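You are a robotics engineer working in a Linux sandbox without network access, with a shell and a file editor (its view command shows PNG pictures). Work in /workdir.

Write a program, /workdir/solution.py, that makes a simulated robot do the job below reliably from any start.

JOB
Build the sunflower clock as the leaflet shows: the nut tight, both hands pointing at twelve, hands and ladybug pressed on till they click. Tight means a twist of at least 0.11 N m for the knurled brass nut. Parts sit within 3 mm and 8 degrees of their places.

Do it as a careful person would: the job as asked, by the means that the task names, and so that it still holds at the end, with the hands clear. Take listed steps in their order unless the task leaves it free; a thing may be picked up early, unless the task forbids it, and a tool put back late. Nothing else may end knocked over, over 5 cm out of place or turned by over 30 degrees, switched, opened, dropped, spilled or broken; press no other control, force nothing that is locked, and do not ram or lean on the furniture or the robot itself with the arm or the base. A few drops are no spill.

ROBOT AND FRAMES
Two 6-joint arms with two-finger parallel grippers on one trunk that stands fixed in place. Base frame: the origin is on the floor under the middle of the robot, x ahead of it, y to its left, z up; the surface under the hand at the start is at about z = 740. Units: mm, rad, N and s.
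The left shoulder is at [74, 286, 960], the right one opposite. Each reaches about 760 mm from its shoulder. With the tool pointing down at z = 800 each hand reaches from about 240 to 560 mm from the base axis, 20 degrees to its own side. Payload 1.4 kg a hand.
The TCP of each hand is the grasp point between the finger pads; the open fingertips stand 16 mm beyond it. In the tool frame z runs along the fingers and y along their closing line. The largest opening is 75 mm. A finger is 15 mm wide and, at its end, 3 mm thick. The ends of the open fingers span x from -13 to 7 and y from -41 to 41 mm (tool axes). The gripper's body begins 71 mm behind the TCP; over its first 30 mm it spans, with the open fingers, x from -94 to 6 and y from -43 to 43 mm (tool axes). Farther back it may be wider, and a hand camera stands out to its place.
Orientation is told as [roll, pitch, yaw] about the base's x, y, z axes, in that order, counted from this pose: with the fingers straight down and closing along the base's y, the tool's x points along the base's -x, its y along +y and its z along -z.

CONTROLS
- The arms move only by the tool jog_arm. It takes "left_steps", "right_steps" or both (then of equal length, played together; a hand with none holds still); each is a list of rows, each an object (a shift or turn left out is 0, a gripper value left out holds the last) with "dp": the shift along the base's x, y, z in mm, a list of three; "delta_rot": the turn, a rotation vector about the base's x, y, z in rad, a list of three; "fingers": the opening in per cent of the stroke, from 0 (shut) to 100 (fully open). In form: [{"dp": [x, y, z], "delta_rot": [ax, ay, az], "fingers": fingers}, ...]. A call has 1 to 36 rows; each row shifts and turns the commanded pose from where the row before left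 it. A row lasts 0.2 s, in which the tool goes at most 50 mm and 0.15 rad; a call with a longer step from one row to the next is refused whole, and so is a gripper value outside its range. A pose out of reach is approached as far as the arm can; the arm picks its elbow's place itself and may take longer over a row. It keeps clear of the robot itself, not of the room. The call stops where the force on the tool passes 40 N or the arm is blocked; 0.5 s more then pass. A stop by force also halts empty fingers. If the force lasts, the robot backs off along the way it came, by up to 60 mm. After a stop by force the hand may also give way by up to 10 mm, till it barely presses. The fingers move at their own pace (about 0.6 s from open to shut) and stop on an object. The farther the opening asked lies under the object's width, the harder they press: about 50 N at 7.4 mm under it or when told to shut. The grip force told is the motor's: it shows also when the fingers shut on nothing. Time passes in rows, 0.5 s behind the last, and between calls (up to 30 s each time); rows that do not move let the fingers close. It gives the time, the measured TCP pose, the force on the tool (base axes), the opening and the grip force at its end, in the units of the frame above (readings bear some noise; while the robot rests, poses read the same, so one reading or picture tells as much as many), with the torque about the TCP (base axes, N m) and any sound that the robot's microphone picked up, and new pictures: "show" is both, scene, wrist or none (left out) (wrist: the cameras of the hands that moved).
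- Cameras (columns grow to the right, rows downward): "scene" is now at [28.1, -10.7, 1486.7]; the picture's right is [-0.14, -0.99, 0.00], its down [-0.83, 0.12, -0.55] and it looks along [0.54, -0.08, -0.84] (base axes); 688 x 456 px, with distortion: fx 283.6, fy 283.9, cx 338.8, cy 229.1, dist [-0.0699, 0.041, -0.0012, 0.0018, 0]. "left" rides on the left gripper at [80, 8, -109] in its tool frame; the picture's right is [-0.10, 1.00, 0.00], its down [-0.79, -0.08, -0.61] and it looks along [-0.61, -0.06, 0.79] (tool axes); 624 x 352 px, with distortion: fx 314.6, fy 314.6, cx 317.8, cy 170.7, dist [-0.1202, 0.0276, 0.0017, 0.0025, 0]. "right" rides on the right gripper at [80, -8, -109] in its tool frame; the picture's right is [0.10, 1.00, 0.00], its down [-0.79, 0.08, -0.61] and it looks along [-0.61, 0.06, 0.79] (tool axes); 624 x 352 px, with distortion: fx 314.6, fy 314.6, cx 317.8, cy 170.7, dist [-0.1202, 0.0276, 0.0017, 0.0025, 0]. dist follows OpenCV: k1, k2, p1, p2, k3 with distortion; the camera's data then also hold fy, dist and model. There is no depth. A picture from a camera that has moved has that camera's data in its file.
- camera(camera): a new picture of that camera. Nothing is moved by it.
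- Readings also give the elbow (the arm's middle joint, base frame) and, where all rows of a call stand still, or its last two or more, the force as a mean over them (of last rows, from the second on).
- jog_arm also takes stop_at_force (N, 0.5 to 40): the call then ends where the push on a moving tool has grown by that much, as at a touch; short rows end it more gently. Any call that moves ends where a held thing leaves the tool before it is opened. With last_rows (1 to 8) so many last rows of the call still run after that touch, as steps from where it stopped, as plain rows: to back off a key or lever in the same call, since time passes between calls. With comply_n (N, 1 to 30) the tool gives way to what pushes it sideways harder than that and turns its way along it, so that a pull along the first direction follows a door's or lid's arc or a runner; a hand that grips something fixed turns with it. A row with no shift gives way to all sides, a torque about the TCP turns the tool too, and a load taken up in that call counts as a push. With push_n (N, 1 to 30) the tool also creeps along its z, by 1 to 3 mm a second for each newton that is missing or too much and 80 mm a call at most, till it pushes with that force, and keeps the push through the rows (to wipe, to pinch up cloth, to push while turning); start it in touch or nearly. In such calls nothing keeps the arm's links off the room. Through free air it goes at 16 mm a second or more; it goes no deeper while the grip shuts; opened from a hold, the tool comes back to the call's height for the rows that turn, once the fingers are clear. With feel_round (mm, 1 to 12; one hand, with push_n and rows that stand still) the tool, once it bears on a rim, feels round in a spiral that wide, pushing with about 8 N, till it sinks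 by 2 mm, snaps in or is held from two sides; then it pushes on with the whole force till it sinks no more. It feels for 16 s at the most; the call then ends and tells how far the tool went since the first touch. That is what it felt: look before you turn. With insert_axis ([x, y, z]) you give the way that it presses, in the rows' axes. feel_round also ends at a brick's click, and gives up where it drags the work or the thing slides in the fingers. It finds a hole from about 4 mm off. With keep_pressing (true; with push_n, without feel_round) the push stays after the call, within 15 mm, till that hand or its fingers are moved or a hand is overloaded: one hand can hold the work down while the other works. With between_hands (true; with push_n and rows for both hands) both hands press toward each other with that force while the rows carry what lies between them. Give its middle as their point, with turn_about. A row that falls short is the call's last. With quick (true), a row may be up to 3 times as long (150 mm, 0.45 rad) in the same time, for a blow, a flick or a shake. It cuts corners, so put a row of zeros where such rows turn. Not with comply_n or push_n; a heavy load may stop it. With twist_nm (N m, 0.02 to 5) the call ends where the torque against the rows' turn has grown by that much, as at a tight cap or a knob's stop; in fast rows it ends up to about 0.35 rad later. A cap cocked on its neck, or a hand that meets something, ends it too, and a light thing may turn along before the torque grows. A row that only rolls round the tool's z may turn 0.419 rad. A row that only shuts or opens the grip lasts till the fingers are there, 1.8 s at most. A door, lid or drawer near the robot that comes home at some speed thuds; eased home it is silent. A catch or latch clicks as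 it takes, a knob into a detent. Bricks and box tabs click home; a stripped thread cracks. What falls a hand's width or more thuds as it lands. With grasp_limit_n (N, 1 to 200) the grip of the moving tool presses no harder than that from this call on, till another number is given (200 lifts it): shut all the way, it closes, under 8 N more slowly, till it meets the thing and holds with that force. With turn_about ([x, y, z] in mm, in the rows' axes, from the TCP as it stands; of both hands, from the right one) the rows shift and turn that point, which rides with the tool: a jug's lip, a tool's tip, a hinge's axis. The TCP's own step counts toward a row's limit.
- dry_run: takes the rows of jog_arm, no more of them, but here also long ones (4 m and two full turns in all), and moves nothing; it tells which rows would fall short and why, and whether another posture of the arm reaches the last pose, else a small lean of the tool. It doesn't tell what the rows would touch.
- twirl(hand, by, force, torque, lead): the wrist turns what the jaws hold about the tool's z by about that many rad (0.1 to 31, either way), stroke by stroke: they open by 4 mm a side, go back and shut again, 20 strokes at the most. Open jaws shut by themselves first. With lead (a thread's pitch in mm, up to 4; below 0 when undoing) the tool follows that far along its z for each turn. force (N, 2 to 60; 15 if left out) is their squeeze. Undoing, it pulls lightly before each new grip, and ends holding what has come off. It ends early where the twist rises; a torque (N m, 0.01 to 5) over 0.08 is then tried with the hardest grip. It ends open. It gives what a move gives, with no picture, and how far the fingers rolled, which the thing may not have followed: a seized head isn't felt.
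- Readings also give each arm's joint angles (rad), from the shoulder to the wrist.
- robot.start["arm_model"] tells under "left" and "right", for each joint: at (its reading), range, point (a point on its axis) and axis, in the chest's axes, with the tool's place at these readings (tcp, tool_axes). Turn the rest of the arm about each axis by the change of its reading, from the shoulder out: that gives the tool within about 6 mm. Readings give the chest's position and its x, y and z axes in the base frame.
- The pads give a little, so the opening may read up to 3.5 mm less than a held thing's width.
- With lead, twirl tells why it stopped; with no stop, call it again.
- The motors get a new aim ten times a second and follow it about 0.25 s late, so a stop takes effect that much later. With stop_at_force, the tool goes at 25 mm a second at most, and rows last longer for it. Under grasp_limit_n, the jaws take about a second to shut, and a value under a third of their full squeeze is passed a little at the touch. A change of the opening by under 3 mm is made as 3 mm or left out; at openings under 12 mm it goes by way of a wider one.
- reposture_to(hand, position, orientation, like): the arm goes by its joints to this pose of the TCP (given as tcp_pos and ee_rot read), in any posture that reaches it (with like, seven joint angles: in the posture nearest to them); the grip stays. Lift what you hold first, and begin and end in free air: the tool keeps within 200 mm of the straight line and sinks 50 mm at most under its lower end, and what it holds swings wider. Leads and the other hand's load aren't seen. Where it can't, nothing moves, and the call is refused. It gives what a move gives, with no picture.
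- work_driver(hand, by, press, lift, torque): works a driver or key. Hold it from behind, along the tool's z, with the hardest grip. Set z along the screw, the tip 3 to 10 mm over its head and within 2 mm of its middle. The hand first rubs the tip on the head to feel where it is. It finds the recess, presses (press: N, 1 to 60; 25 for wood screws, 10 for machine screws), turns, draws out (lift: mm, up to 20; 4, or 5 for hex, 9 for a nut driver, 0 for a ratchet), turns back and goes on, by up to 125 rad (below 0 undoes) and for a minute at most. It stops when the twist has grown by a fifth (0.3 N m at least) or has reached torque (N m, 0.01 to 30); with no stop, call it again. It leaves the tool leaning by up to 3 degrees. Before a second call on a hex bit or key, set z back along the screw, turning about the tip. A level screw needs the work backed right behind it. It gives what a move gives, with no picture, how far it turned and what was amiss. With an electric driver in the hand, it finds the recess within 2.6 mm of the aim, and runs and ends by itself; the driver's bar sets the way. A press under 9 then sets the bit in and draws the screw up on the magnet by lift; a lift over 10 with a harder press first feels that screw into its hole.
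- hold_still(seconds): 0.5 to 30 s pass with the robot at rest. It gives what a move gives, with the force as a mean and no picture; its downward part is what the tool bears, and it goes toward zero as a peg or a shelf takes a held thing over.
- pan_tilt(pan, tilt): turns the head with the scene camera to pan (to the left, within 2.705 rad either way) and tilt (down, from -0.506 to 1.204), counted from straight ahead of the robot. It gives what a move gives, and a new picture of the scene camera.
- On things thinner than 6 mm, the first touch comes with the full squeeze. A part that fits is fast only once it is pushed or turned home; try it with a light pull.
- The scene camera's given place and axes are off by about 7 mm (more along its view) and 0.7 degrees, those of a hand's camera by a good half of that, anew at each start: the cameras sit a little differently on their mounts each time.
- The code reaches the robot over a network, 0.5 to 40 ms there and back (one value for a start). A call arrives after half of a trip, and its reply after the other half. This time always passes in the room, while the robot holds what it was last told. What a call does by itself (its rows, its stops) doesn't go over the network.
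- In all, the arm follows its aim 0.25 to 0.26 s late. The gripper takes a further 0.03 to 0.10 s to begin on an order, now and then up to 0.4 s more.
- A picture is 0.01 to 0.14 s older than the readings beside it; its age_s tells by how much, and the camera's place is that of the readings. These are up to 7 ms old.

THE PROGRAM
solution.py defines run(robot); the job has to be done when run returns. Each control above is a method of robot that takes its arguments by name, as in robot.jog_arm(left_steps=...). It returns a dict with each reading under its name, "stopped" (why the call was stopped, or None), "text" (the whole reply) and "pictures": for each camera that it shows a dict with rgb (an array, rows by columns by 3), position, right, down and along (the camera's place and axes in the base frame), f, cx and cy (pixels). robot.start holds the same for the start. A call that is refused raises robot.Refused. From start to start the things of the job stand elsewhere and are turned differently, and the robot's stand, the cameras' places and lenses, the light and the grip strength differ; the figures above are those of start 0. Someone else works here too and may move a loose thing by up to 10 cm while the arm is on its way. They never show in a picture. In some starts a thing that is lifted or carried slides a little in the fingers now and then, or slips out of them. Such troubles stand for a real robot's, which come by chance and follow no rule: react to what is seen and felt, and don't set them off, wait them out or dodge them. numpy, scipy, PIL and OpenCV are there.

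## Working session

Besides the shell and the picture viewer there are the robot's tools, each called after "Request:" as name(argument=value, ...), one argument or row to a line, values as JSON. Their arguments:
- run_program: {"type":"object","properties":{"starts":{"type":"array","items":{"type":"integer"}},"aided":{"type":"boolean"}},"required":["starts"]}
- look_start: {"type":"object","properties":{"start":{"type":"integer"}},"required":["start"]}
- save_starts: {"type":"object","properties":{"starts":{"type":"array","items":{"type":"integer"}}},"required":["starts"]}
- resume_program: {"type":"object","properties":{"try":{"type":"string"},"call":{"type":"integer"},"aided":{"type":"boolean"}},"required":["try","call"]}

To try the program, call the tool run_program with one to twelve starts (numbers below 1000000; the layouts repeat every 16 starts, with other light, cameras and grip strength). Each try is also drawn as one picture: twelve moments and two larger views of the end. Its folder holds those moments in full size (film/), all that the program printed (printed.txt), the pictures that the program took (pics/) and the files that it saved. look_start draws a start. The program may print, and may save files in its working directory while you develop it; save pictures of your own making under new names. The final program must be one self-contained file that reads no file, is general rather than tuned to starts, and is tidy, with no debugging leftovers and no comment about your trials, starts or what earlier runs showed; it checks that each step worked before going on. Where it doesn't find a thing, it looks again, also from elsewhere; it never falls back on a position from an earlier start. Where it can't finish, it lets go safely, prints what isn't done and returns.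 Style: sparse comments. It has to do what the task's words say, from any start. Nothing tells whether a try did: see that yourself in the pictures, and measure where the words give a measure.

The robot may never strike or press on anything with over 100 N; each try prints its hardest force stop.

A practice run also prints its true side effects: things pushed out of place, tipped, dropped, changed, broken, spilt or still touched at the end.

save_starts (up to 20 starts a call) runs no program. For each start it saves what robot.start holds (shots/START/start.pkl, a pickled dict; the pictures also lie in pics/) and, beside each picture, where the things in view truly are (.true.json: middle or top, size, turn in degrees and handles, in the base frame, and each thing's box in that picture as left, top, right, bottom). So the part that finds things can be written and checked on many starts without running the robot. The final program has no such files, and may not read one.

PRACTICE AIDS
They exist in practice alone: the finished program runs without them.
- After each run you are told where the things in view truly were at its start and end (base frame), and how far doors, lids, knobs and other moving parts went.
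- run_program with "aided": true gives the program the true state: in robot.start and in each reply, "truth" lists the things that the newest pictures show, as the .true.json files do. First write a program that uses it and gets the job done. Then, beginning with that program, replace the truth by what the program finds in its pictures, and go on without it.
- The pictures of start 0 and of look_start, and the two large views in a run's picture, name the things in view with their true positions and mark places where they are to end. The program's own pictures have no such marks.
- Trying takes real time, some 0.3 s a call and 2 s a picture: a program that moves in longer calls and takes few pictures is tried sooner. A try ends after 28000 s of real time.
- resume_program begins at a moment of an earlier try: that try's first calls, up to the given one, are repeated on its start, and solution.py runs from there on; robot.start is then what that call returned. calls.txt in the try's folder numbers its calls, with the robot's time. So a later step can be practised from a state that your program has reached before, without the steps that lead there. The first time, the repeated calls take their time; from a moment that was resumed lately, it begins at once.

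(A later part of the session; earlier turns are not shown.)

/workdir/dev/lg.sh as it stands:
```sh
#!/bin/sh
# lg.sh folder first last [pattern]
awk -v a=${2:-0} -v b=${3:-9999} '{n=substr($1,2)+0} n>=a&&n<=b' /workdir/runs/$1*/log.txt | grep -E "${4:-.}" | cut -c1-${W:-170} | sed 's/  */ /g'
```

```bash
cd /workdir && export W=130; dev/lg.sh 046_start116 483 640 | grep -vE "\] clock|aimed|press (12|17|23)" | awk '!/\] (ladybug) /||!(s[$1]++)'; echo; dev/lg.sh 046_start131 508 650 | grep -vE "\] clock|aimed|press (12|17|23).*False" | awk '!/\] (ladybug) /'
```

```text
[483] settled minute hand 0.95 0.95 0.96 0.31 0.39 127 [-0.1 0. 0.1 -0.1 -0.2 -0.4]
[483] PLAN ladybug [310.3 58.3] ('right', 0.13, 0) seat [-172. 0.] via None
[484] ladybug 0.82 45 [ 0.5 -0.3 -0. -0. -0.1 -0.7]
[485] ladybug 0.75 39 [ 1.4 1.1 0. -0. 0. -1. ]
[486] miss [ 0.3 -1.4 -1. -0.4 0. 0.1]
[487] ladybug 0.33 11 [ 0.6 0.2 0. 0. 0. -1.7]
[488] ladybug 0.65 23 [ 0.5 0.3 0.4 0. 0.1 -1.8]
[488] SLID 1.6 px
[488] over [ 3.6 -0.9 31.2 -0.3 1. -2.2]
[489] ladybug 0.48 16 [-0.1 -0. 0.1 -0. 0.1 0.1]
[489] hover [ 2.2 0.9 13. -0.4 0.1 -0.3]
[497] landed None [0. 0.6 4.4] [ 2.5 0.6 2.1 -0.5 0.1 -0.4] [0.4, -0.4, 5.8] False
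[498] ladybug 0.48 16 [-0.1 -0.1 0.1 -0. 0. 0.1]
[498] poised [ 1.7 0.6 2.9 -0.5 0.1 -0.3]
[504] ladybug 0.53 18 [-0.1 0. 0.1 0. 0.1 0.1]
[504] hover [-2.3 -1.6 9.5 -0.7 0.5 -0. ]
[514] landed 7.5 [ 1. -0.2 6.4] [ 3.1 0.9 5.1 -0.2 -0.7 -0.2] [-1.0, -0.4, 1.5] False
[516] ladybug 0.43 14 [ 0. 0. 0. 0. -0. 0.]
[516] SLID 2.4 px
[516] hover [-1. -1.6 13.4 -0.2 10.8 -0.1]
[524] landed 7.5 [0.3 0.3 5.1] [ 0.7 0.6 4.3 0.2 10.6 -0.2] [-0.2, 0.0, 2.4] False
[526] ladybug 0.73 22 [ 0.1 -0. 0.4 -0. -0.1 0.9]
[526] hover [-3.2 -0.5 12.8 0.6 0.2 0.2]
[533] landed None [-1.6 -0.5 5.2] [-1.6 -0.9 1.9 0.7 -0.6 -0.2] [-0.1, 0.1, 4.8] False
[534] ladybug 0.60 18 [ 0.1 -0.1 0.4 -0. 0. 0. ]
[534] poised [-1.2 0.3 2.3 0.7 -0.6 -0.3]
[538] ladybug 0.70 22 [ 0.1 -0.1 0.2 -0. -0.1 -0.1]
[538] hover [-0.1 0.1 14.1 0.3 -0.2 -0.1]
[551] landed None [-1.5 -0.7 6.1] [-1.4 -0.4 2. 0.4 -0.1 -0.2] [0.1, 0.3, 4.3] False
[552] ladybug 0.57 17 [ 0.1 -0.1 0.4 -0. 0. 0.9]
[552] poised [-1.2 -0. 2. 0.5 -0.2 -0.1]
[556] ladybug 0.68 21 [ 0. -0.1 0.3 -0. -0.1 0. ]
[556] hover [ 1.5 0.8 13.8 0.5 -0.3 0.3]
[560] landed 7.5 [-0.2 0.5 7.9] [-1.7 -1.1 5.1 -0.1 0.5 -0.4] [0.0, 0.0, 1.9] False
[562] ladybug 0.70 22 [ 0.1 -0.1 0.1 -0. -0.1 0. ]
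[562] hover [ 0.1 2.4 15.3 0.1 0.1 -0.1]
[568] landed 7.5 [ 0.4 -0.1 7.7] [ 0.4 -0.2 7.7 -0.6 -0.1 -0. ] [1.5, 1.0, 8.4] False
[570] ladybug 0.73 22 [-0. -0.1 0.5 -0. -0. 0.8]
[570] hover [-1.6 -3.1 11.3 -0.2 0.2 -0.3]
[575] landed 7.5 [0.6 0.3 7.6] [-1. -1.3 4.6 0.4 -0.1 -0.6] [0.1, 0.1, 1.8] False
[577] ladybug 0.68 21 [ 0.1 -0.1 0. -0. -0.1 0. ]
[577] hover [ 0.3 2.3 13.4 0.3 -0.1 0.2]
[581] landed 7.5 [0.2 1.3 7.6] [ 0.4 0.9 7.6 -0.4 -0.1 -0.2] [0.0, -1.1, 4.9] False
[583] ladybug 0.70 22 [ 0. -0. 0.3 -0. -0.1 -0.1]
[583] hover [ 0.2 -0.5 13.2 -0.1 -0.2 0.2]
[587] landed 7.5 [-0.3 -0.2 6.5] [-0.2 -0.4 5.9 0. 0.3 -0.5] [-1.2, -0.8, 2.5] False
[589] ladybug 0.68 21 [-0. -0.1 0.4 -0. -0.1 -0. ]
[589] hover [ 1.9 -0.1 14.4 0. -0.1 -0.2]
[603] landed 7.5 [-0. 2.2 8.3] [ 0. 1.9 8.2 0.1 0.4 -0.2] [1.3, 0.3, 7.2] False
[605] ladybug 0.71 22 [ 0. -0.1 0.3 -0. -0. -0.1]
[605] hover [-0.6 0.8 12.6 0.3 -0.3 0.3]
[611] landed 7.5 [-1.5 1.1 6. ] [-1.9 0. 4.5 0.1 -0. -0.4] [0.2, 0.4, 2.1] False
[613] ladybug 0.67 21 [ 0.1 -0. 0.2 -0. -0.1 0.8]
[613] hover [-0.6 0.9 14.1 -0.4 0.2 -0.1]
[613] TROUBLE the ladybug doesn't go into its seat
[617] survey [] []
[618] ladybug 0.58 18 [ 0.2 0. -0.2 0. -0.1 0. ]
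[621] ladybug 0.98 45 [-0.5 0.7 -0. 0. -0. 2.8]
[621] PLAN ladybug [309.6 57.9] ('right', 0.13, -0.55) seat [-172. 0.] via None
[622] ladybug 0.86 48 [-1.1 -0.4 -0. 0. 0. 1.4]
[623] ladybug 0.82 43 [-0. -0. -0. 0. -0. 1.2]
[624] miss [ 0.4 0.4 -0.6 -0.2 0.2 0.1]
[625] ladybug 0.31 11 [ 0.5 -0.1 0. 0. -0. -0.7]
[626] ladybug 0.56 20 [ 0.5 -0.1 0.1 0. -0. 0.1]
[626] over [ 4.7 -0.5 28.2 -0.4 -0.6 0.5]
[627] ladybug 0.50 18 [ 0.5 -0.1 0. 0. -0. -1.9]
[627] hover [-0.1 -1. 15. -0.1 -0.3 -0.1]
[636] landed None [-0.7 -0.3 2.9] [-0.4 -0.6 2.3 -0.3 0.3 -0.3] [-0.7, -1.9, 7.2] False
[637] ladybug 0.46 17 [ 0.3 -0.2 0.1 -0. -0. -0.9]
[637] poised [-1.2 0.2 3.3 -0.3 0.5 -0.3]

[508] settled minute hand 0.89 0.89 0.89 0.42 0.42 111 [ 0.2 -0.1 0. -0.1 -0.2 -0.1]
[508] PLAN ladybug [ 371.7 -347.7] ('right', 0.0, 3.14) seat [-172. 0.] via [ 350. -100.]
[511] miss [-0.6 -0.6 -0. -0.1 -0. -0.1]
[516] PLAN ladybug [ 350.4 -100.8] ('right', 0.0, 0) seat [-172. 0.] via None
[520] miss [-0.3 -0.8 1.3 -0.2 0.1 0.1]
[522] over [ 1.1 0.9 31.2 -0.9 -0. -0.4]
[523] hover [ 0.1 0.1 14.7 -0.8 0.5 -0.1]
[529] landed None [-0.5 0.3 2.8] [ 0.2 0.2 0.2 -1.2 0.8 0.1] [-0.1, -0.2, 6.5] False
[530] poised [ 0.1 0. 0. -0.9 0.6 0.4]
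[534] press 30 [-1.6, -1.2, 22.9] False [ 0.5 -0.8 -2.1]
[537] hover [-0.3 -0.9 11.9 -0.5 0.6 -0.1]
[541] landed None [0.3 0.1 3.9] [ 0.4 -0.2 -0.1 -0.2 0.4 -0.1] [0.3, -0.5, 4.9] False
[542] poised [ 0.3 -0.2 0.1 0. 0.2 -0.1]
[546] press 30 [0.0, 0.3, 22.6] False [ 0.7 -0.6 -2. ]
[549] hover [ 2.2 0.1 13. 0.4 -0.3 0.2]
[554] landed 7.5 [-0.4 0.2 5.1] [ 1.2 0. 4.6 0.1 -0.2 -0.1] [-0.6, -0.8, 1.6] False
[556] hover [ 1.9 0.6 14. 0.2 -0.4 -0.2]
[560] landed 7.5 [2.1 0.4 7.7] [ 2.5 0.2 7.7 -0.1 -0. -0.1] [1.6, -0.2, 7.7] False
[562] hover [-1.3 0.6 14.2 -0.7 0.6 -0.3]
[566] landed 7.5 [ 0.8 -0.1 6.8] [ 0.8 -0.2 6.7 -1.3 1.1 0.1] [-1.2, 0.5, 1.7] False
[568] hover [ 1.9 0.9 13.6 0.1 -0.5 0.2]
[573] landed None [-1.1 -0.7 3.2] [-0.8 -0.5 1.8 -0.4 0.7 0.1] [0.2, 0.1, 7.1] False
[574] poised [-1. -0.3 2.4 -0.1 0.5 0.2]
[578] press 30 [-0.2, 2.4, 22.6] False [ 0.6 -1.3 -1.9]
[581] hover [-1.5 0.6 14.2 -0.3 0.7 0.3]
[591] landed 7.5 [ 1.8 -0.8 8.9] [ 1.8 -0.8 8.9 -1.2 0.4 -0.2] [0.6, 1.0, 8.5] False
[593] hover [-1.3 -1.5 12.3 -0.7 0.4 -0.2]
[600] landed None [ 0. -0.1 3.4] [-0. -0.1 0.9 -0.2 0.4 0.2] [-0.3, 0.0, 10.1] False
[601] poised [-0.2 -0.3 1.2 0.1 0.2 0.4]
[605] press 30 [1.1, 1.2, 26.1] False [-1. -1. -2.]
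[608] hover [-0.1 1.5 13.3 -0.1 0.1 0. ]
[615] landed None [-0.7 0.8 4.6] [-0.5 0.5 0.8 -0.3 -0.6 -0.1] [0.2, -0.3, 6.2] False
[616] poised [-0.5 -0. 1.3 -0.1 -0.7 -0. ]
[620] press 30 [-1.3, 0.7, 21.8] False [ 0.1 -0.7 -1.9]
[623] hover [-0.8 -0.1 13. -0.3 0.2 -0.5]
[627] landed None [-0.7 0.3 4.4] [-0.7 0.1 1.6 -0.1 0.2 0. ] [1.0, 0.1, 6.4] False
[628] poised [-0.7 -0.2 1.5 0.1 -0.1 0.2]
[632] press 30 [-1.2, 0.2, 23.8] False [ 0.2 -0.8 -2.3]
[635] hover [-1.1 0.3 14. -0.2 0.5 -0.4]
[640] landed None [-0.7 0.6 4.7] [-0.7 0. 1.5 0. 0.3 -0.1] [0.0, 0.9, 6.5] False
[641] poised [-0.6 -0.1 1.5 0.3 0.1 0.1]
[644] press 23 [-1.9, 0.8, 19.4] True [ 0.5 -0.6 -1.9]
[647] settled ladybug 0.98 0.98 0.98 1.00 0.94 46 [-0.1 0.8 -0. -0.1 -0. 0.3]
```

```bash
cd /workdir && export W=110; dev/lg.sh 046_start116 483 980 'press|poised|PLAN|miss' | awk '/press/{l=$0; next} {if(l!="")print l; l=""; print}  END{print l}'; for r in 045_start112 045_start114 045_start117 045_start118 046_start119 046_start120 046_start124 046_start125 046_start126; do echo == $r; awk '/PLAN lady/{p=1} p&&/landed|PLAN.*None$|press|miss|poised/{print}' runs/$r/log.txt | sed 's/  */ /g' | cut -c1-110 | awk '/press/{l=$0; next} {if(l!="")print l; l=""; print}  END{print l}'; done
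```

```text
[483] PLAN ladybug [310.3 58.3] ('right', 0.13, 0) seat [-172. 0.] via None
[486] miss [ 0.3 -1.4 -1. -0.4 0. 0.1]
[498] poised [ 1.7 0.6 2.9 -0.5 0.1 -0.3]
[501] press 23 [-1.6, 0.1, 15.4] False [ 1.5 -1. -6. ]
[534] poised [-1.2 0.3 2.3 0.7 -0.6 -0.3]
[535] press 12 [0.7, 1.8, 8.5] False [ 0.1 -0.3 -1. ]
[552] poised [-1.2 -0. 2. 0.5 -0.2 -0.1]
[553] press 12 [-0.4, 0.3, 10.7] False [ 0.2 -0.5 -0.9]
[621] PLAN ladybug [309.6 57.9] ('right', 0.13, -0.55) seat [-172. 0.] via None
[624] miss [ 0.4 0.4 -0.6 -0.2 0.2 0.1]
[637] poised [-1.2 0.2 3.3 -0.3 0.5 -0.3]
[640] press 23 [1.0, 0.5, 20.9] False [ 0.8 -1.4 -1.2]
[651] poised [-2.3 -2.1 2.9 -0.4 0.5 -0.3]
[653] press 17 [-1.8, -1.0, 15.1] False [ 0.6 -0.9 -0.6]
[665] poised [-1.1 -1.1 2.7 -0.4 0.5 -0.3]
[667] press 17 [-0.7, -0.5, 12.3] False [ 0.6 -1. -0.9]
[676] poised [-2.3 -2. 2.8 -0.7 0.3 0. ]
[678] press 17 [-0.7, -0.8, 15.1] False [ 0.3 -0.9 -0.7]
[686] poised [-1.3 -1.4 2.8 -0.3 0.3 -0.2]
[688] press 17 [0.7, 0.5, 16.3] False [ 0.4 -1. -0.9]
[697] poised [-1.9 -1.6 2.8 -0.4 0.3 -0.2]
[699] press 17 [-1.6, -0.7, 13.3] False [ 0.4 -0.9 -0.8]
[718] poised [-2.2 -1.9 2.7 -0.2 0.4 -0.2]
[720] press 17 [0.0, -1.4, 16.5] False [ 0.6 -0.8 -0.8]
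[732] poised [-1.8 -1.9 2.8 -0.5 0.1 -0.3]
[734] press 17 [-0.7, 0.0, 12.6] False [ 0.7 -0.9 -0.9]
[744] poised [ 1.7 0.5 1.8 -0. -0.2 -0.3]
[747] press 23 [-1.0, 0.0, 14.5] False [ 1. -4.3 -7.9]
[755] poised [ 0.8 -1.3 -3.3 4.7 8.6 -1. ]
[757] press 17 [-1.0, -0.5, 13.4] False [ 1.8 -1. -2.1]
[769] poised [-1.3 -0.8 2.4 -0.2 0.1 -0.3]
[770] press 12 [0.4, 0.2, 11.5] False [ 0.2 -0.8 -0.7]
[782] poised [-1.4 -1. 2.6 0.5 0.2 -0.2]
[783] press 12 [-0.2, 0.4, 10.8] False [-0. -0.5 -0.5]
[794] PLAN ladybug [307.5 58.2] ('right', 0.19, 0) seat [-172. 0.] via None
[797] miss [-0.8 0.7 -0. -0.1 0.1 0.1]
[807] poised [ 1. 0.5 -0. -0.3 -0.5 -0.2]
[808] press 12 [1.5, 0.9, 10.7] False [ 0.1 -0.5 -1.2]
[819] poised [ 0.9 0.4 -0.2 0.3 -0.3 -0.2]
[820] press 12 [-0.9, -0.3, 10.5] False [ 0.4 -0.5 -1.2]
[832] poised [ 0.9 0.4 -0.4 -0.4 -0.6 -0.2]
[833] press 12 [-0.4, 0.0, 10.7] False [ 0.4 -0.5 -1.3]
[844] poised [ 0.8 0.6 -0.2 0.1 -0. -0.5]
[845] press 12 [0.0, -0.5, 10.5] False [ 0.6 -0.4 -1.2]
[853] poised [ 1.1 0.4 -0.7 -0.4 0.1 -0.2]
[854] press 12 [0.3, 0.7, 10.4] False [ 0.6 -0.4 -0.9]
[873] poised [ 1.1 0.6 -0.4 0.6 -0.7 -0.3]
[874] press 12 [-0.9, -0.9, 10.9] False [ 0.4 -0.5 -1.2]
[894] poised [ 1.1 0.4 -0.6 -0.3 -0.4 -0.4]
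[895] press 12 [-0.2, 0.0, 10.6] False [ 0.5 -0.3 -1. ]
[907] poised [ 1.1 0.5 -0.6 0.3 -0.6 -0.3]
[908] press 12 [0.5, 0.4, 10.3] False [ 0.2 -0.4 -0.7]
[920] poised [ 1.2 0.4 -0.5 0.5 -0.6 -0.3]
[921] press 12 [-0.2, -0.1, 9.8] False [ 0.4 -0.4 -1.2]
[932] poised [ 1.4 0.6 -0.6 -0. -0.9 -0.4]
[933] press 12 [-0.3, -0.3, 11.6] False [ 0.3 -0.6 -1. ]
[948] poised [ 0.6 0.4 0. 0.4 0.1 -0.7]
[949] press 12 [0.3, 1.1, 9.0] False [ 0.8 -0.2 -1.2]
[967] poised [ 1.2 0.2 -1.1 -0.4 0.2 -0.4]
[968] press 12 [0.4, -2.0, 9.3] False [ 0.2 -0.1 -0.8]
== 045_start112
[463] PLAN ladybug [ 571.3 -351.2] ('right', 0.13, -0.55) seat [-172. 0.] via None
[467] miss [ 0.5 -0.4 -1.1 0. -0.1 0.2]
[472] PLAN ladybug [ 349.7 -321. ] ('right', 0.0, 0) seat [-172. 0.] via None
[475] miss [-0.8 0.2 -0.4 -0.1 -0. -0.1]
[482] landed 7.5 [-0.5 -0.4 5.1] [-0.4 -0.4 5. -0.4 0.4 -0.6] [0.4, 0.7, 4.5] False
[492] landed None [1. 0.1 4.9] [ 1.2 0.1 -0.4 -0.3 0.1 -0.2] [0.5, 0.1, 3.6] False
[493] poised [ 1.3 0.5 -0.2 -0.2 0.2 -0. ]
[495] press 17 [-0.6, 0.6, 13.5] True [-0.3 -0.7 -1.6]
== 045_start114
[535] PLAN ladybug [ 344.5 -229.7] ('right', -0.2, 2.59) seat [-172. 0.] via None
[538] miss [-0.9 -1.1 0.3 -0. 0.1 0.1]
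[546] landed 7.5 [-0.2 -0.3 5.2] [-1.1 -0.1 4.3 0.8 0.2 0. ] [-0.6, 0.7, 4.6] False
[557] landed None [ 0.6 -0.2 6.1] [-0. -0.4 0.9 -0.6 0.3 -0.1] [1.0, 1.0, 8.1] False
[558] poised [-0.1 -0.2 1.1 -0.6 0.2 -0.2]
[560] press 17 [0.6, 1.0, 16.0] True [-0.8 -0.5 -1.7]
== 045_start117
[525] PLAN ladybug [ 639.9 -103.2] None seat [-172. 0.] via None
[536] miss [ 0.3 1.9 0.3 0.2 -0.1 0. ]
[541] PLAN ladybug [ 287. -205.3] ('right', 0.0, 0.55) seat [-172. 0.] via None
[544] miss [ 0.2 -0.4 0.7 0. 0.2 -0. ]
[555] landed None [-0.4 0.1 4.7] [-1.3 -0.4 -0.5 -0.6 0.2 -0.1] [-0.6, -1.4, 4.1] False
[556] poised [-1.9 0. -0.2 -0.4 0.2 -0. ]
[558] press 17 [1.4, 0.0, 14.7] True [ 0.5 -0.3 -2.2]
== 045_start118
[505] PLAN ladybug [ 545.8 -354.5] ('right', -0.2, 0) seat [-172. 0.] via None
[509] miss [ 2.2 -1.2 1.1 -0.2 -0.5 0. ]
[522] landed None [ 0.8 -0.9 3.3] [ 2.2 -0.3 -1.6 -0. -0.6 -0.2] [0.3, -0.4, 1.9] False
[523] poised [ 1.7 0.6 0.2 -0.8 0.1 -0.8]
[526] press 23 [0.2, 0.7, 21.0] True [-1. -0.7 -5. ]
== 046_start119
[553] miss [ 0.1 1.5 -0. 0.1 0.2 -0. ]
[558] PLAN ladybug [ 347.9 -183.1] ('right', 0.0, 3.14) seat [-172. 0.] via None
[561] miss [-0.2 -2.1 -0.5 -0. -0.1 0.1]
[573] landed 7.5 [-0.9 0.2 6.7] [-1.4 -0.3 4.2 0.6 0.2 0.1] [1.4, 0.3, 1.2] False
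[582] landed None [-0.1 0.6 6.1] [-1.1 -0.2 0.9 -0.7 -0.5 -0. ] [0.0, -0.8, 6.5] False
[583] poised [ 0.1 -0.3 2.6 -0.8 -0.6 -0.2]
[585] press 17 [-0.6, 0.1, 12.0] True [-3.2 0.8 -3. ]
== 046_start120
[602] PLAN ladybug [ 600.5 -202. ] ('right', 0.13, 0.55) seat [-172. 0.] via None
[606] miss [ 1. -1.4 0.4 -0.6 0. -0.3]
[611] PLAN ladybug [ 405.3 -279.3] ('right', 0.0, 0) seat [-172. 0.] via None
[614] miss [ 1.1 1. -0.6 0.1 0.2 0.2]
[625] landed None [-0.6 0.3 4.9] [-0.4 -0. 0.7 -0.9 0.8 -0.1] [0.2, 0.8, 4.6] False
[626] poised [-0.8 0.4 1.1 -0.9 0.8 -0.1]
[629] press 23 [-2.3, 0.6, 19.3] True [-2.2 -2. -4. ]
== 046_start124
[486] PLAN ladybug [ 583.7 -291.5] ('right', 0.0, 3.14) seat [-172. 0.] via None
[489] miss [ 0.7 -0.8 0.8 -0.1 -0.1 0. ]
[501] landed None [-0. 0.1 5.4] [-0.8 0.9 0.9 0.2 0. -0.1] [0.0, -0.2, 4.4] False
[502] poised [ 0.2 0.3 1.7 -0.2 -0.1 -0. ]
[505] press 23 [-0.3, 0.7, 16.4] True [-1.4 -1.6 -4.2]
== 046_start125
[537] PLAN ladybug [ 551.4 -343.3] ('right', 0.0, 0) seat [-172. 0.] via None
[540] miss [ 0.3 0.9 -0.5 -0. 0. -0.5]
[547] landed 7.5 [1.8 1. 8.9] [ 1.7 0.9 8.6 0. -0.4 0.2] [-1.1, 0.2, 5.8] False
[563] landed 7.5 [0.8 1. 6.3] [ 1. 0.7 6.1 0. 0.1 -0.1] [-1.0, -0.2, 4.1] False
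[569] landed 7.5 [0. 0.2 7. ] [-0.3 0. 6.2 0. 0.6 -0. ] [-1.4, -0.5, 2.9] False
[575] landed 7.5 [0. 0.5 6.9] [-0.1 0.4 6.6 0.2 0.3 -0.3] [-0.9, 0.1, 2.3] False
[586] landed None [-1.5 0.1 5.1] [-1.8 -0.3 2.3 -0.1 0.4 -0.2] [0.2, 0.1, 7.5] False
[587] poised [-1.7 0.1 3.1 0.1 0.4 -0.2]
[590] press 23 [0.4, 0.9, 19.3] True [ 0.6 -0.7 -2.7]
== 046_start126
[506] PLAN ladybug [ 556.1 -280.7] ('right', 0.0, 0) seat [-172. 0.] via None
[509] miss [-0.4 -0.1 -0.6 0.1 0.3 -0.2]
[516] landed None [0.3 0.4 4.2] [ 0.4 0.4 1.2 -0.3 0.8 0.3] [-0.6, 0.2, 7.1] False
[517] poised [ 0.3 0.5 1.6 -0.2 0.8 0.3]
[520] press 23 [0.7, -0.1, 17.9] True [-0.2 -1.3 -2.7]
```

```bash
cd /workdir && export W=110; dev/lg.sh 046_start124 353 436 'settled nut|stop|slow|twist|stroke' | tr '\n' '|' | sed 's/stopped in row/row/g; s/ (right hand):*//g' | fold -w 220; echo; for r in runs/04[3-6]_*; do echo "$r $(grep -E 'stop |slow|twist' $r/log.txt | sed 's/stopped.*//; s/  */ /g; s/^\[[0-9]*\]//' | tail -5 | tr '\n' '|') idle $(grep stroke $r/log.txt | awk '{print $4}' | sort -n | awk '{a[NR]=$1} END{print a[int((NR+1)/2)]}') z $(grep 'settled nut' $r/log.txt | sed 's/\[ */[/g' | awk '{printf "%s ", $8}' | awk '{print $1, $NF}')"; done
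```

```text
[368] settled nut 0.40 74 [-0.1 -0.1 -1.1 -0. -0. 0. ]|[371] stroke 4.1 0.01 [ 1.7 -2.3 3.1]|[374] settled nut 0.54 74 [-0.5 -0.3 -0.1 0.8 -0.5 -0. ]|[377] stroke 8.2 0.06 [ 3.3 -1.9 0.5]|[380] settled nut 0.69 76 [-0.2 
-0.7 -0.4 1.1 -0.7 -0. ]|[383] stroke 12.3 0.05 [ 4. -2.1 1.7]|[386] settled nut 0.44 75 [ 0.1 -0.5 -2.4 0.7 -0.3 0. ]|[390] stroke 16.3 0.02 [ 2.6 -2.1 1.4]|[393] settled nut 0.56 76 [-0.2 -0.6 -1.6 0.8 -0.5 -0. ]|[396]
 stroke 20.4 0.08 [ 4.5 -1.7 -0.5]|[399] settled nut 0.56 76 [-0.1 -0.5 -2.7 0.7 -0.4 0. ]|[402] stroke 24.5 0.05 [ 5.2 -2.4 -0.3]|[405] settled nut 0.50 75 [-0.1 -0.7 -2.9 0.9 -0.4 -0. ]|[408] stroke 28.6 0.05 [ 4.2 -1.
4 0.6]|[411] settled nut 0.41 84 [ 0.1 -0.6 -4.5 0.7 -0.1 0. ]|[414] stroke 32.7 0.03 [ 4.3 -2.4 0.2]|[417] settled nut 0.55 81 [-0.5 -0.6 -4.3 0.9 -0.5 0. ]|[420] stroke 36.8 0.07 [ 4.3 -2. -0.3]|[423] settled nut 0.62 
81 [-0.4 -0.8 -4.5 1.1 -0.5 0. ]|[427] stop 38.0 -0.08 row 12|[428] slow 37.98 0.110 lead 0.041|[432] twist [21. 16. 16. 15. 21.] False|
runs/043_start105  twist [12.4 9.4] False| slow 37.86 0.107 lead 0.044| twist [16.4 11.4 14.4 16.4 11.4] False| slow 37.98 0.104 lead 0.045| twist [19.4 18.4 18.4 17.4 16.5] False| idle 0.03 z -1.3 -6.8
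runs/043_start107  slow 11.19 0.115 lead 0.031| twist [8.] False| stop 37.9 -0.10 | slow 37.90 0.104 lead 0.045| twist [18.1 20.1 18.1 17.1 17.1] False| idle 0.04 z 1. -4.1
runs/044_start103  slow 37.95 0.126 lead 0.027| twist [3.] False| stop 38.3 -0.00 | slow 38.28 0.106 lead 0.046| twist [26. 22.9 20.9 21. 19. ] False| idle 0.04 z -1.1 -4.3
runs/044_start111  stop 37.9 -0.03 | slow 37.87 0.121 lead 0.031| twist [13.4 16.4 9.4 10.4 7.4] False| slow 37.99 0.108 lead 0.039| twist [19.5 22.5 15.4 14.4 16.4] False| idle 0.03 z 0.5 -4.9
runs/044_start97  twist [9.] False| slow 38.23 0.107 lead 0.042| twist [16. 11. 9. 12. 8.] False| slow 38.34 0.091 lead 0.057| twist [28. 21.1 19. 20. 20. ] False| idle 0.05 z 2. -4.6
runs/044_start99  slow 37.93 0.107 lead 0.042| twist [15.5 16.4 11.5 14.5 8.5] False| stop 38.4 -0.08 | slow 38.42 0.093 lead 0.054| twist [38.4 36.4 32.5 30.5 26.5] False| idle 0.05 z -1.3 -6.2
runs/045_start112  twist [5.1] False| slow 37.94 0.118 lead 0.033| twist [13. 15. 11.1 13. 10. ] False| slow 38.06 0.106 lead 0.043| twist [20. 19. 17. 17. 12.] False| idle 0.05 z 2. -4.5
runs/045_start114  slow 38.19 0.118 lead 0.034| twist [11.8 6.8] False| stop 39.2 -0.05 | slow 39.18 0.103 lead 0.043| twist [24.8 22.9 24.9 20.9 21.9] False| idle 0.03 z 1.4 -5.1
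runs/045_start117  twist [13. 12. 8. 8.] False| slow 37.88 0.115 lead 0.032| twist [16. 11. 15. 9. 11.] False| slow 38.00 0.102 lead 0.043| twist [24. 23. 20. 19. 19.] False| idle 0.04 z 2. -4.4
runs/045_start118  twist [10.] False| slow 38.00 0.114 lead 0.036| twist [15.1 11. 11. 11. 10. ] False| slow 38.12 0.104 lead 0.046| twist [21. 16. 20. 14. 15.] False| idle 0.04 z 2.3 -4.1
runs/046_start116  twist [10.9] False| slow 37.95 0.111 lead 0.036| twist [18. 14.9 14. 12. 11. ] False| slow 38.07 0.107 lead 0.039| twist [20.9 16.9 14.9 15. 20. ] False| idle 0.05 z 1.2 -4.1
runs/046_start119  slow 38.12 0.117 lead 0.032| twist [6.9] False| stop 38.4 -0.06 | slow 38.43 0.092 lead 0.055| twist [30.8 29.8 28.7 21.7 20.7] False| idle 0.04 z 1. -4.8
runs/046_start120  stop 37.9 -0.04 | slow 37.93 0.110 lead 0.038| twist [14. 12. 11. 9. 12.] False| slow 38.05 0.098 lead 0.050| twist [23.9 24.9 22. 16.9 20.9] False| idle 0.04 z -1.2 -5.9
runs/046_start122  slow 2.75 0.122 lead 0.027| twist [9.9] False| stop 3.5 0.02 | slow 3.54 0.124 lead 0.028| twist [20.2 22.2 19.1 13.1 16.1] False| idle  z -1.5 -1.5
runs/046_start124  stop 38.0 -0.08 | slow 37.98 0.110 lead 0.041| twist [21. 16. 16. 15. 21.] False| idle 0.05 z -1.1 -4.5
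runs/046_start125  twist [14. 11. 9. 15. 6.] False| slow 38.01 0.115 lead 0.035| twist [14.9 16.9 16.9 14.9 12.9] False| slow 38.13 0.097 lead 0.050| twist [29. 30.9 28.9 23.9 21.9] False| idle 0.05 z -0.7 -4.8
runs/046_start126  stop 37.9 -0.03 | slow 37.87 0.120 lead 0.033| twist [15.9 13. 12.9 12.9 11.9] False| slow 37.99 0.112 lead 0.039| twist [22. 21. 17. 20. 15.] False| idle 0.03 z -0.6 -6.3
runs/046_start131  slow 38.05 0.116 lead 0.033| twist [15. 11. 12. 8. 10.] False| stop 38.3 -0.04 | slow 38.29 0.108 lead 0.038| twist [27. 26. 25. 25. 23.] False| idle 0.04 z 1.3 -4.5
```

```bash
cd /workdir && ls src dev | head -120 && wc -l src/* && cat build.sh
```

```text
dev:
__pycache__
back.pkl
bug_041_start72.pkl
bugs.pkl
cal16.pkl
cal4.pkl
calls.pkl
calls.py
crop.py
dialT.pkl
e1.py
e2.py
e3.py
ed.py
h.py
hand.pkl
hov_037_start40.pkl
hov_037_start47.pkl
j.py
j2.py
j3.py
j4.py
j5.py
ld.py
lead.pkl
lg.sh
lib0.py
limit.txt
lint.py
mont.py
off.py
pk.py
rec.py
rp.py
set_037_start40.pkl
set_037_start47.pkl
sh.py
sheet.py
snap48.pkl
snap49.pkl
snap50.pkl
snap51.pkl
snap52.pkl
snap53.pkl
snap54.pkl
snap55.pkl
snap56.pkl
snap57.pkl
snap58.pkl
snap59.pkl
snap60.pkl
snap61.pkl
snap62.pkl
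snap63.pkl
src_037
src_rub
sum.sh
surv.pkl
sweep.pkl
t1.py
t10.py
t11.py
t12.py
t13.py
t14.py
t15.py
t16.py
t17.py
t18.py
t19.py
t2.py
t20.py
t21.py
t22.py
t23.py
t24.py
t25.py
t26.py
t27.py
t28.py
t29.py
t3.py
t30.py
t31.py
t32.py
t33.py
t34.py
t35.py
t36.py
t4.py
t40.py
t41.py
t42.py
t43.py
t44.py
t45.py
t46.py
t47.py
t48.py
t49.py
t5.py
t50.py
t51.py
t52.py
t53.py
t54.py
t55.py
t56.py
t57.py
t58.py
t59.py
t6.py
t60.py
t61.py
t62.py
t63.py
t64.py
t65.py
t66.py
   113 src/10_geom.py
   293 src/20_vision.py
    32 src/25_hand.py
   145 src/30_parts.py
   146 src/35_find.py
    65 src/40_kin.py
   209 src/45_arm.py
   289 src/50_bench.py
   222 src/60_plan.py
   392 src/70_hands.py
   226 src/80_job.py
  2132 total
#!/bin/sh
# usage: build.sh [dev file to append]; without one, the final program
cd /workdir
if [ -n "$1" ]; then cat src/[0-9]*.py $1 > solution.py; else cat src/[0-9]*.py | grep -v '#D$' > solution.py; fi
```

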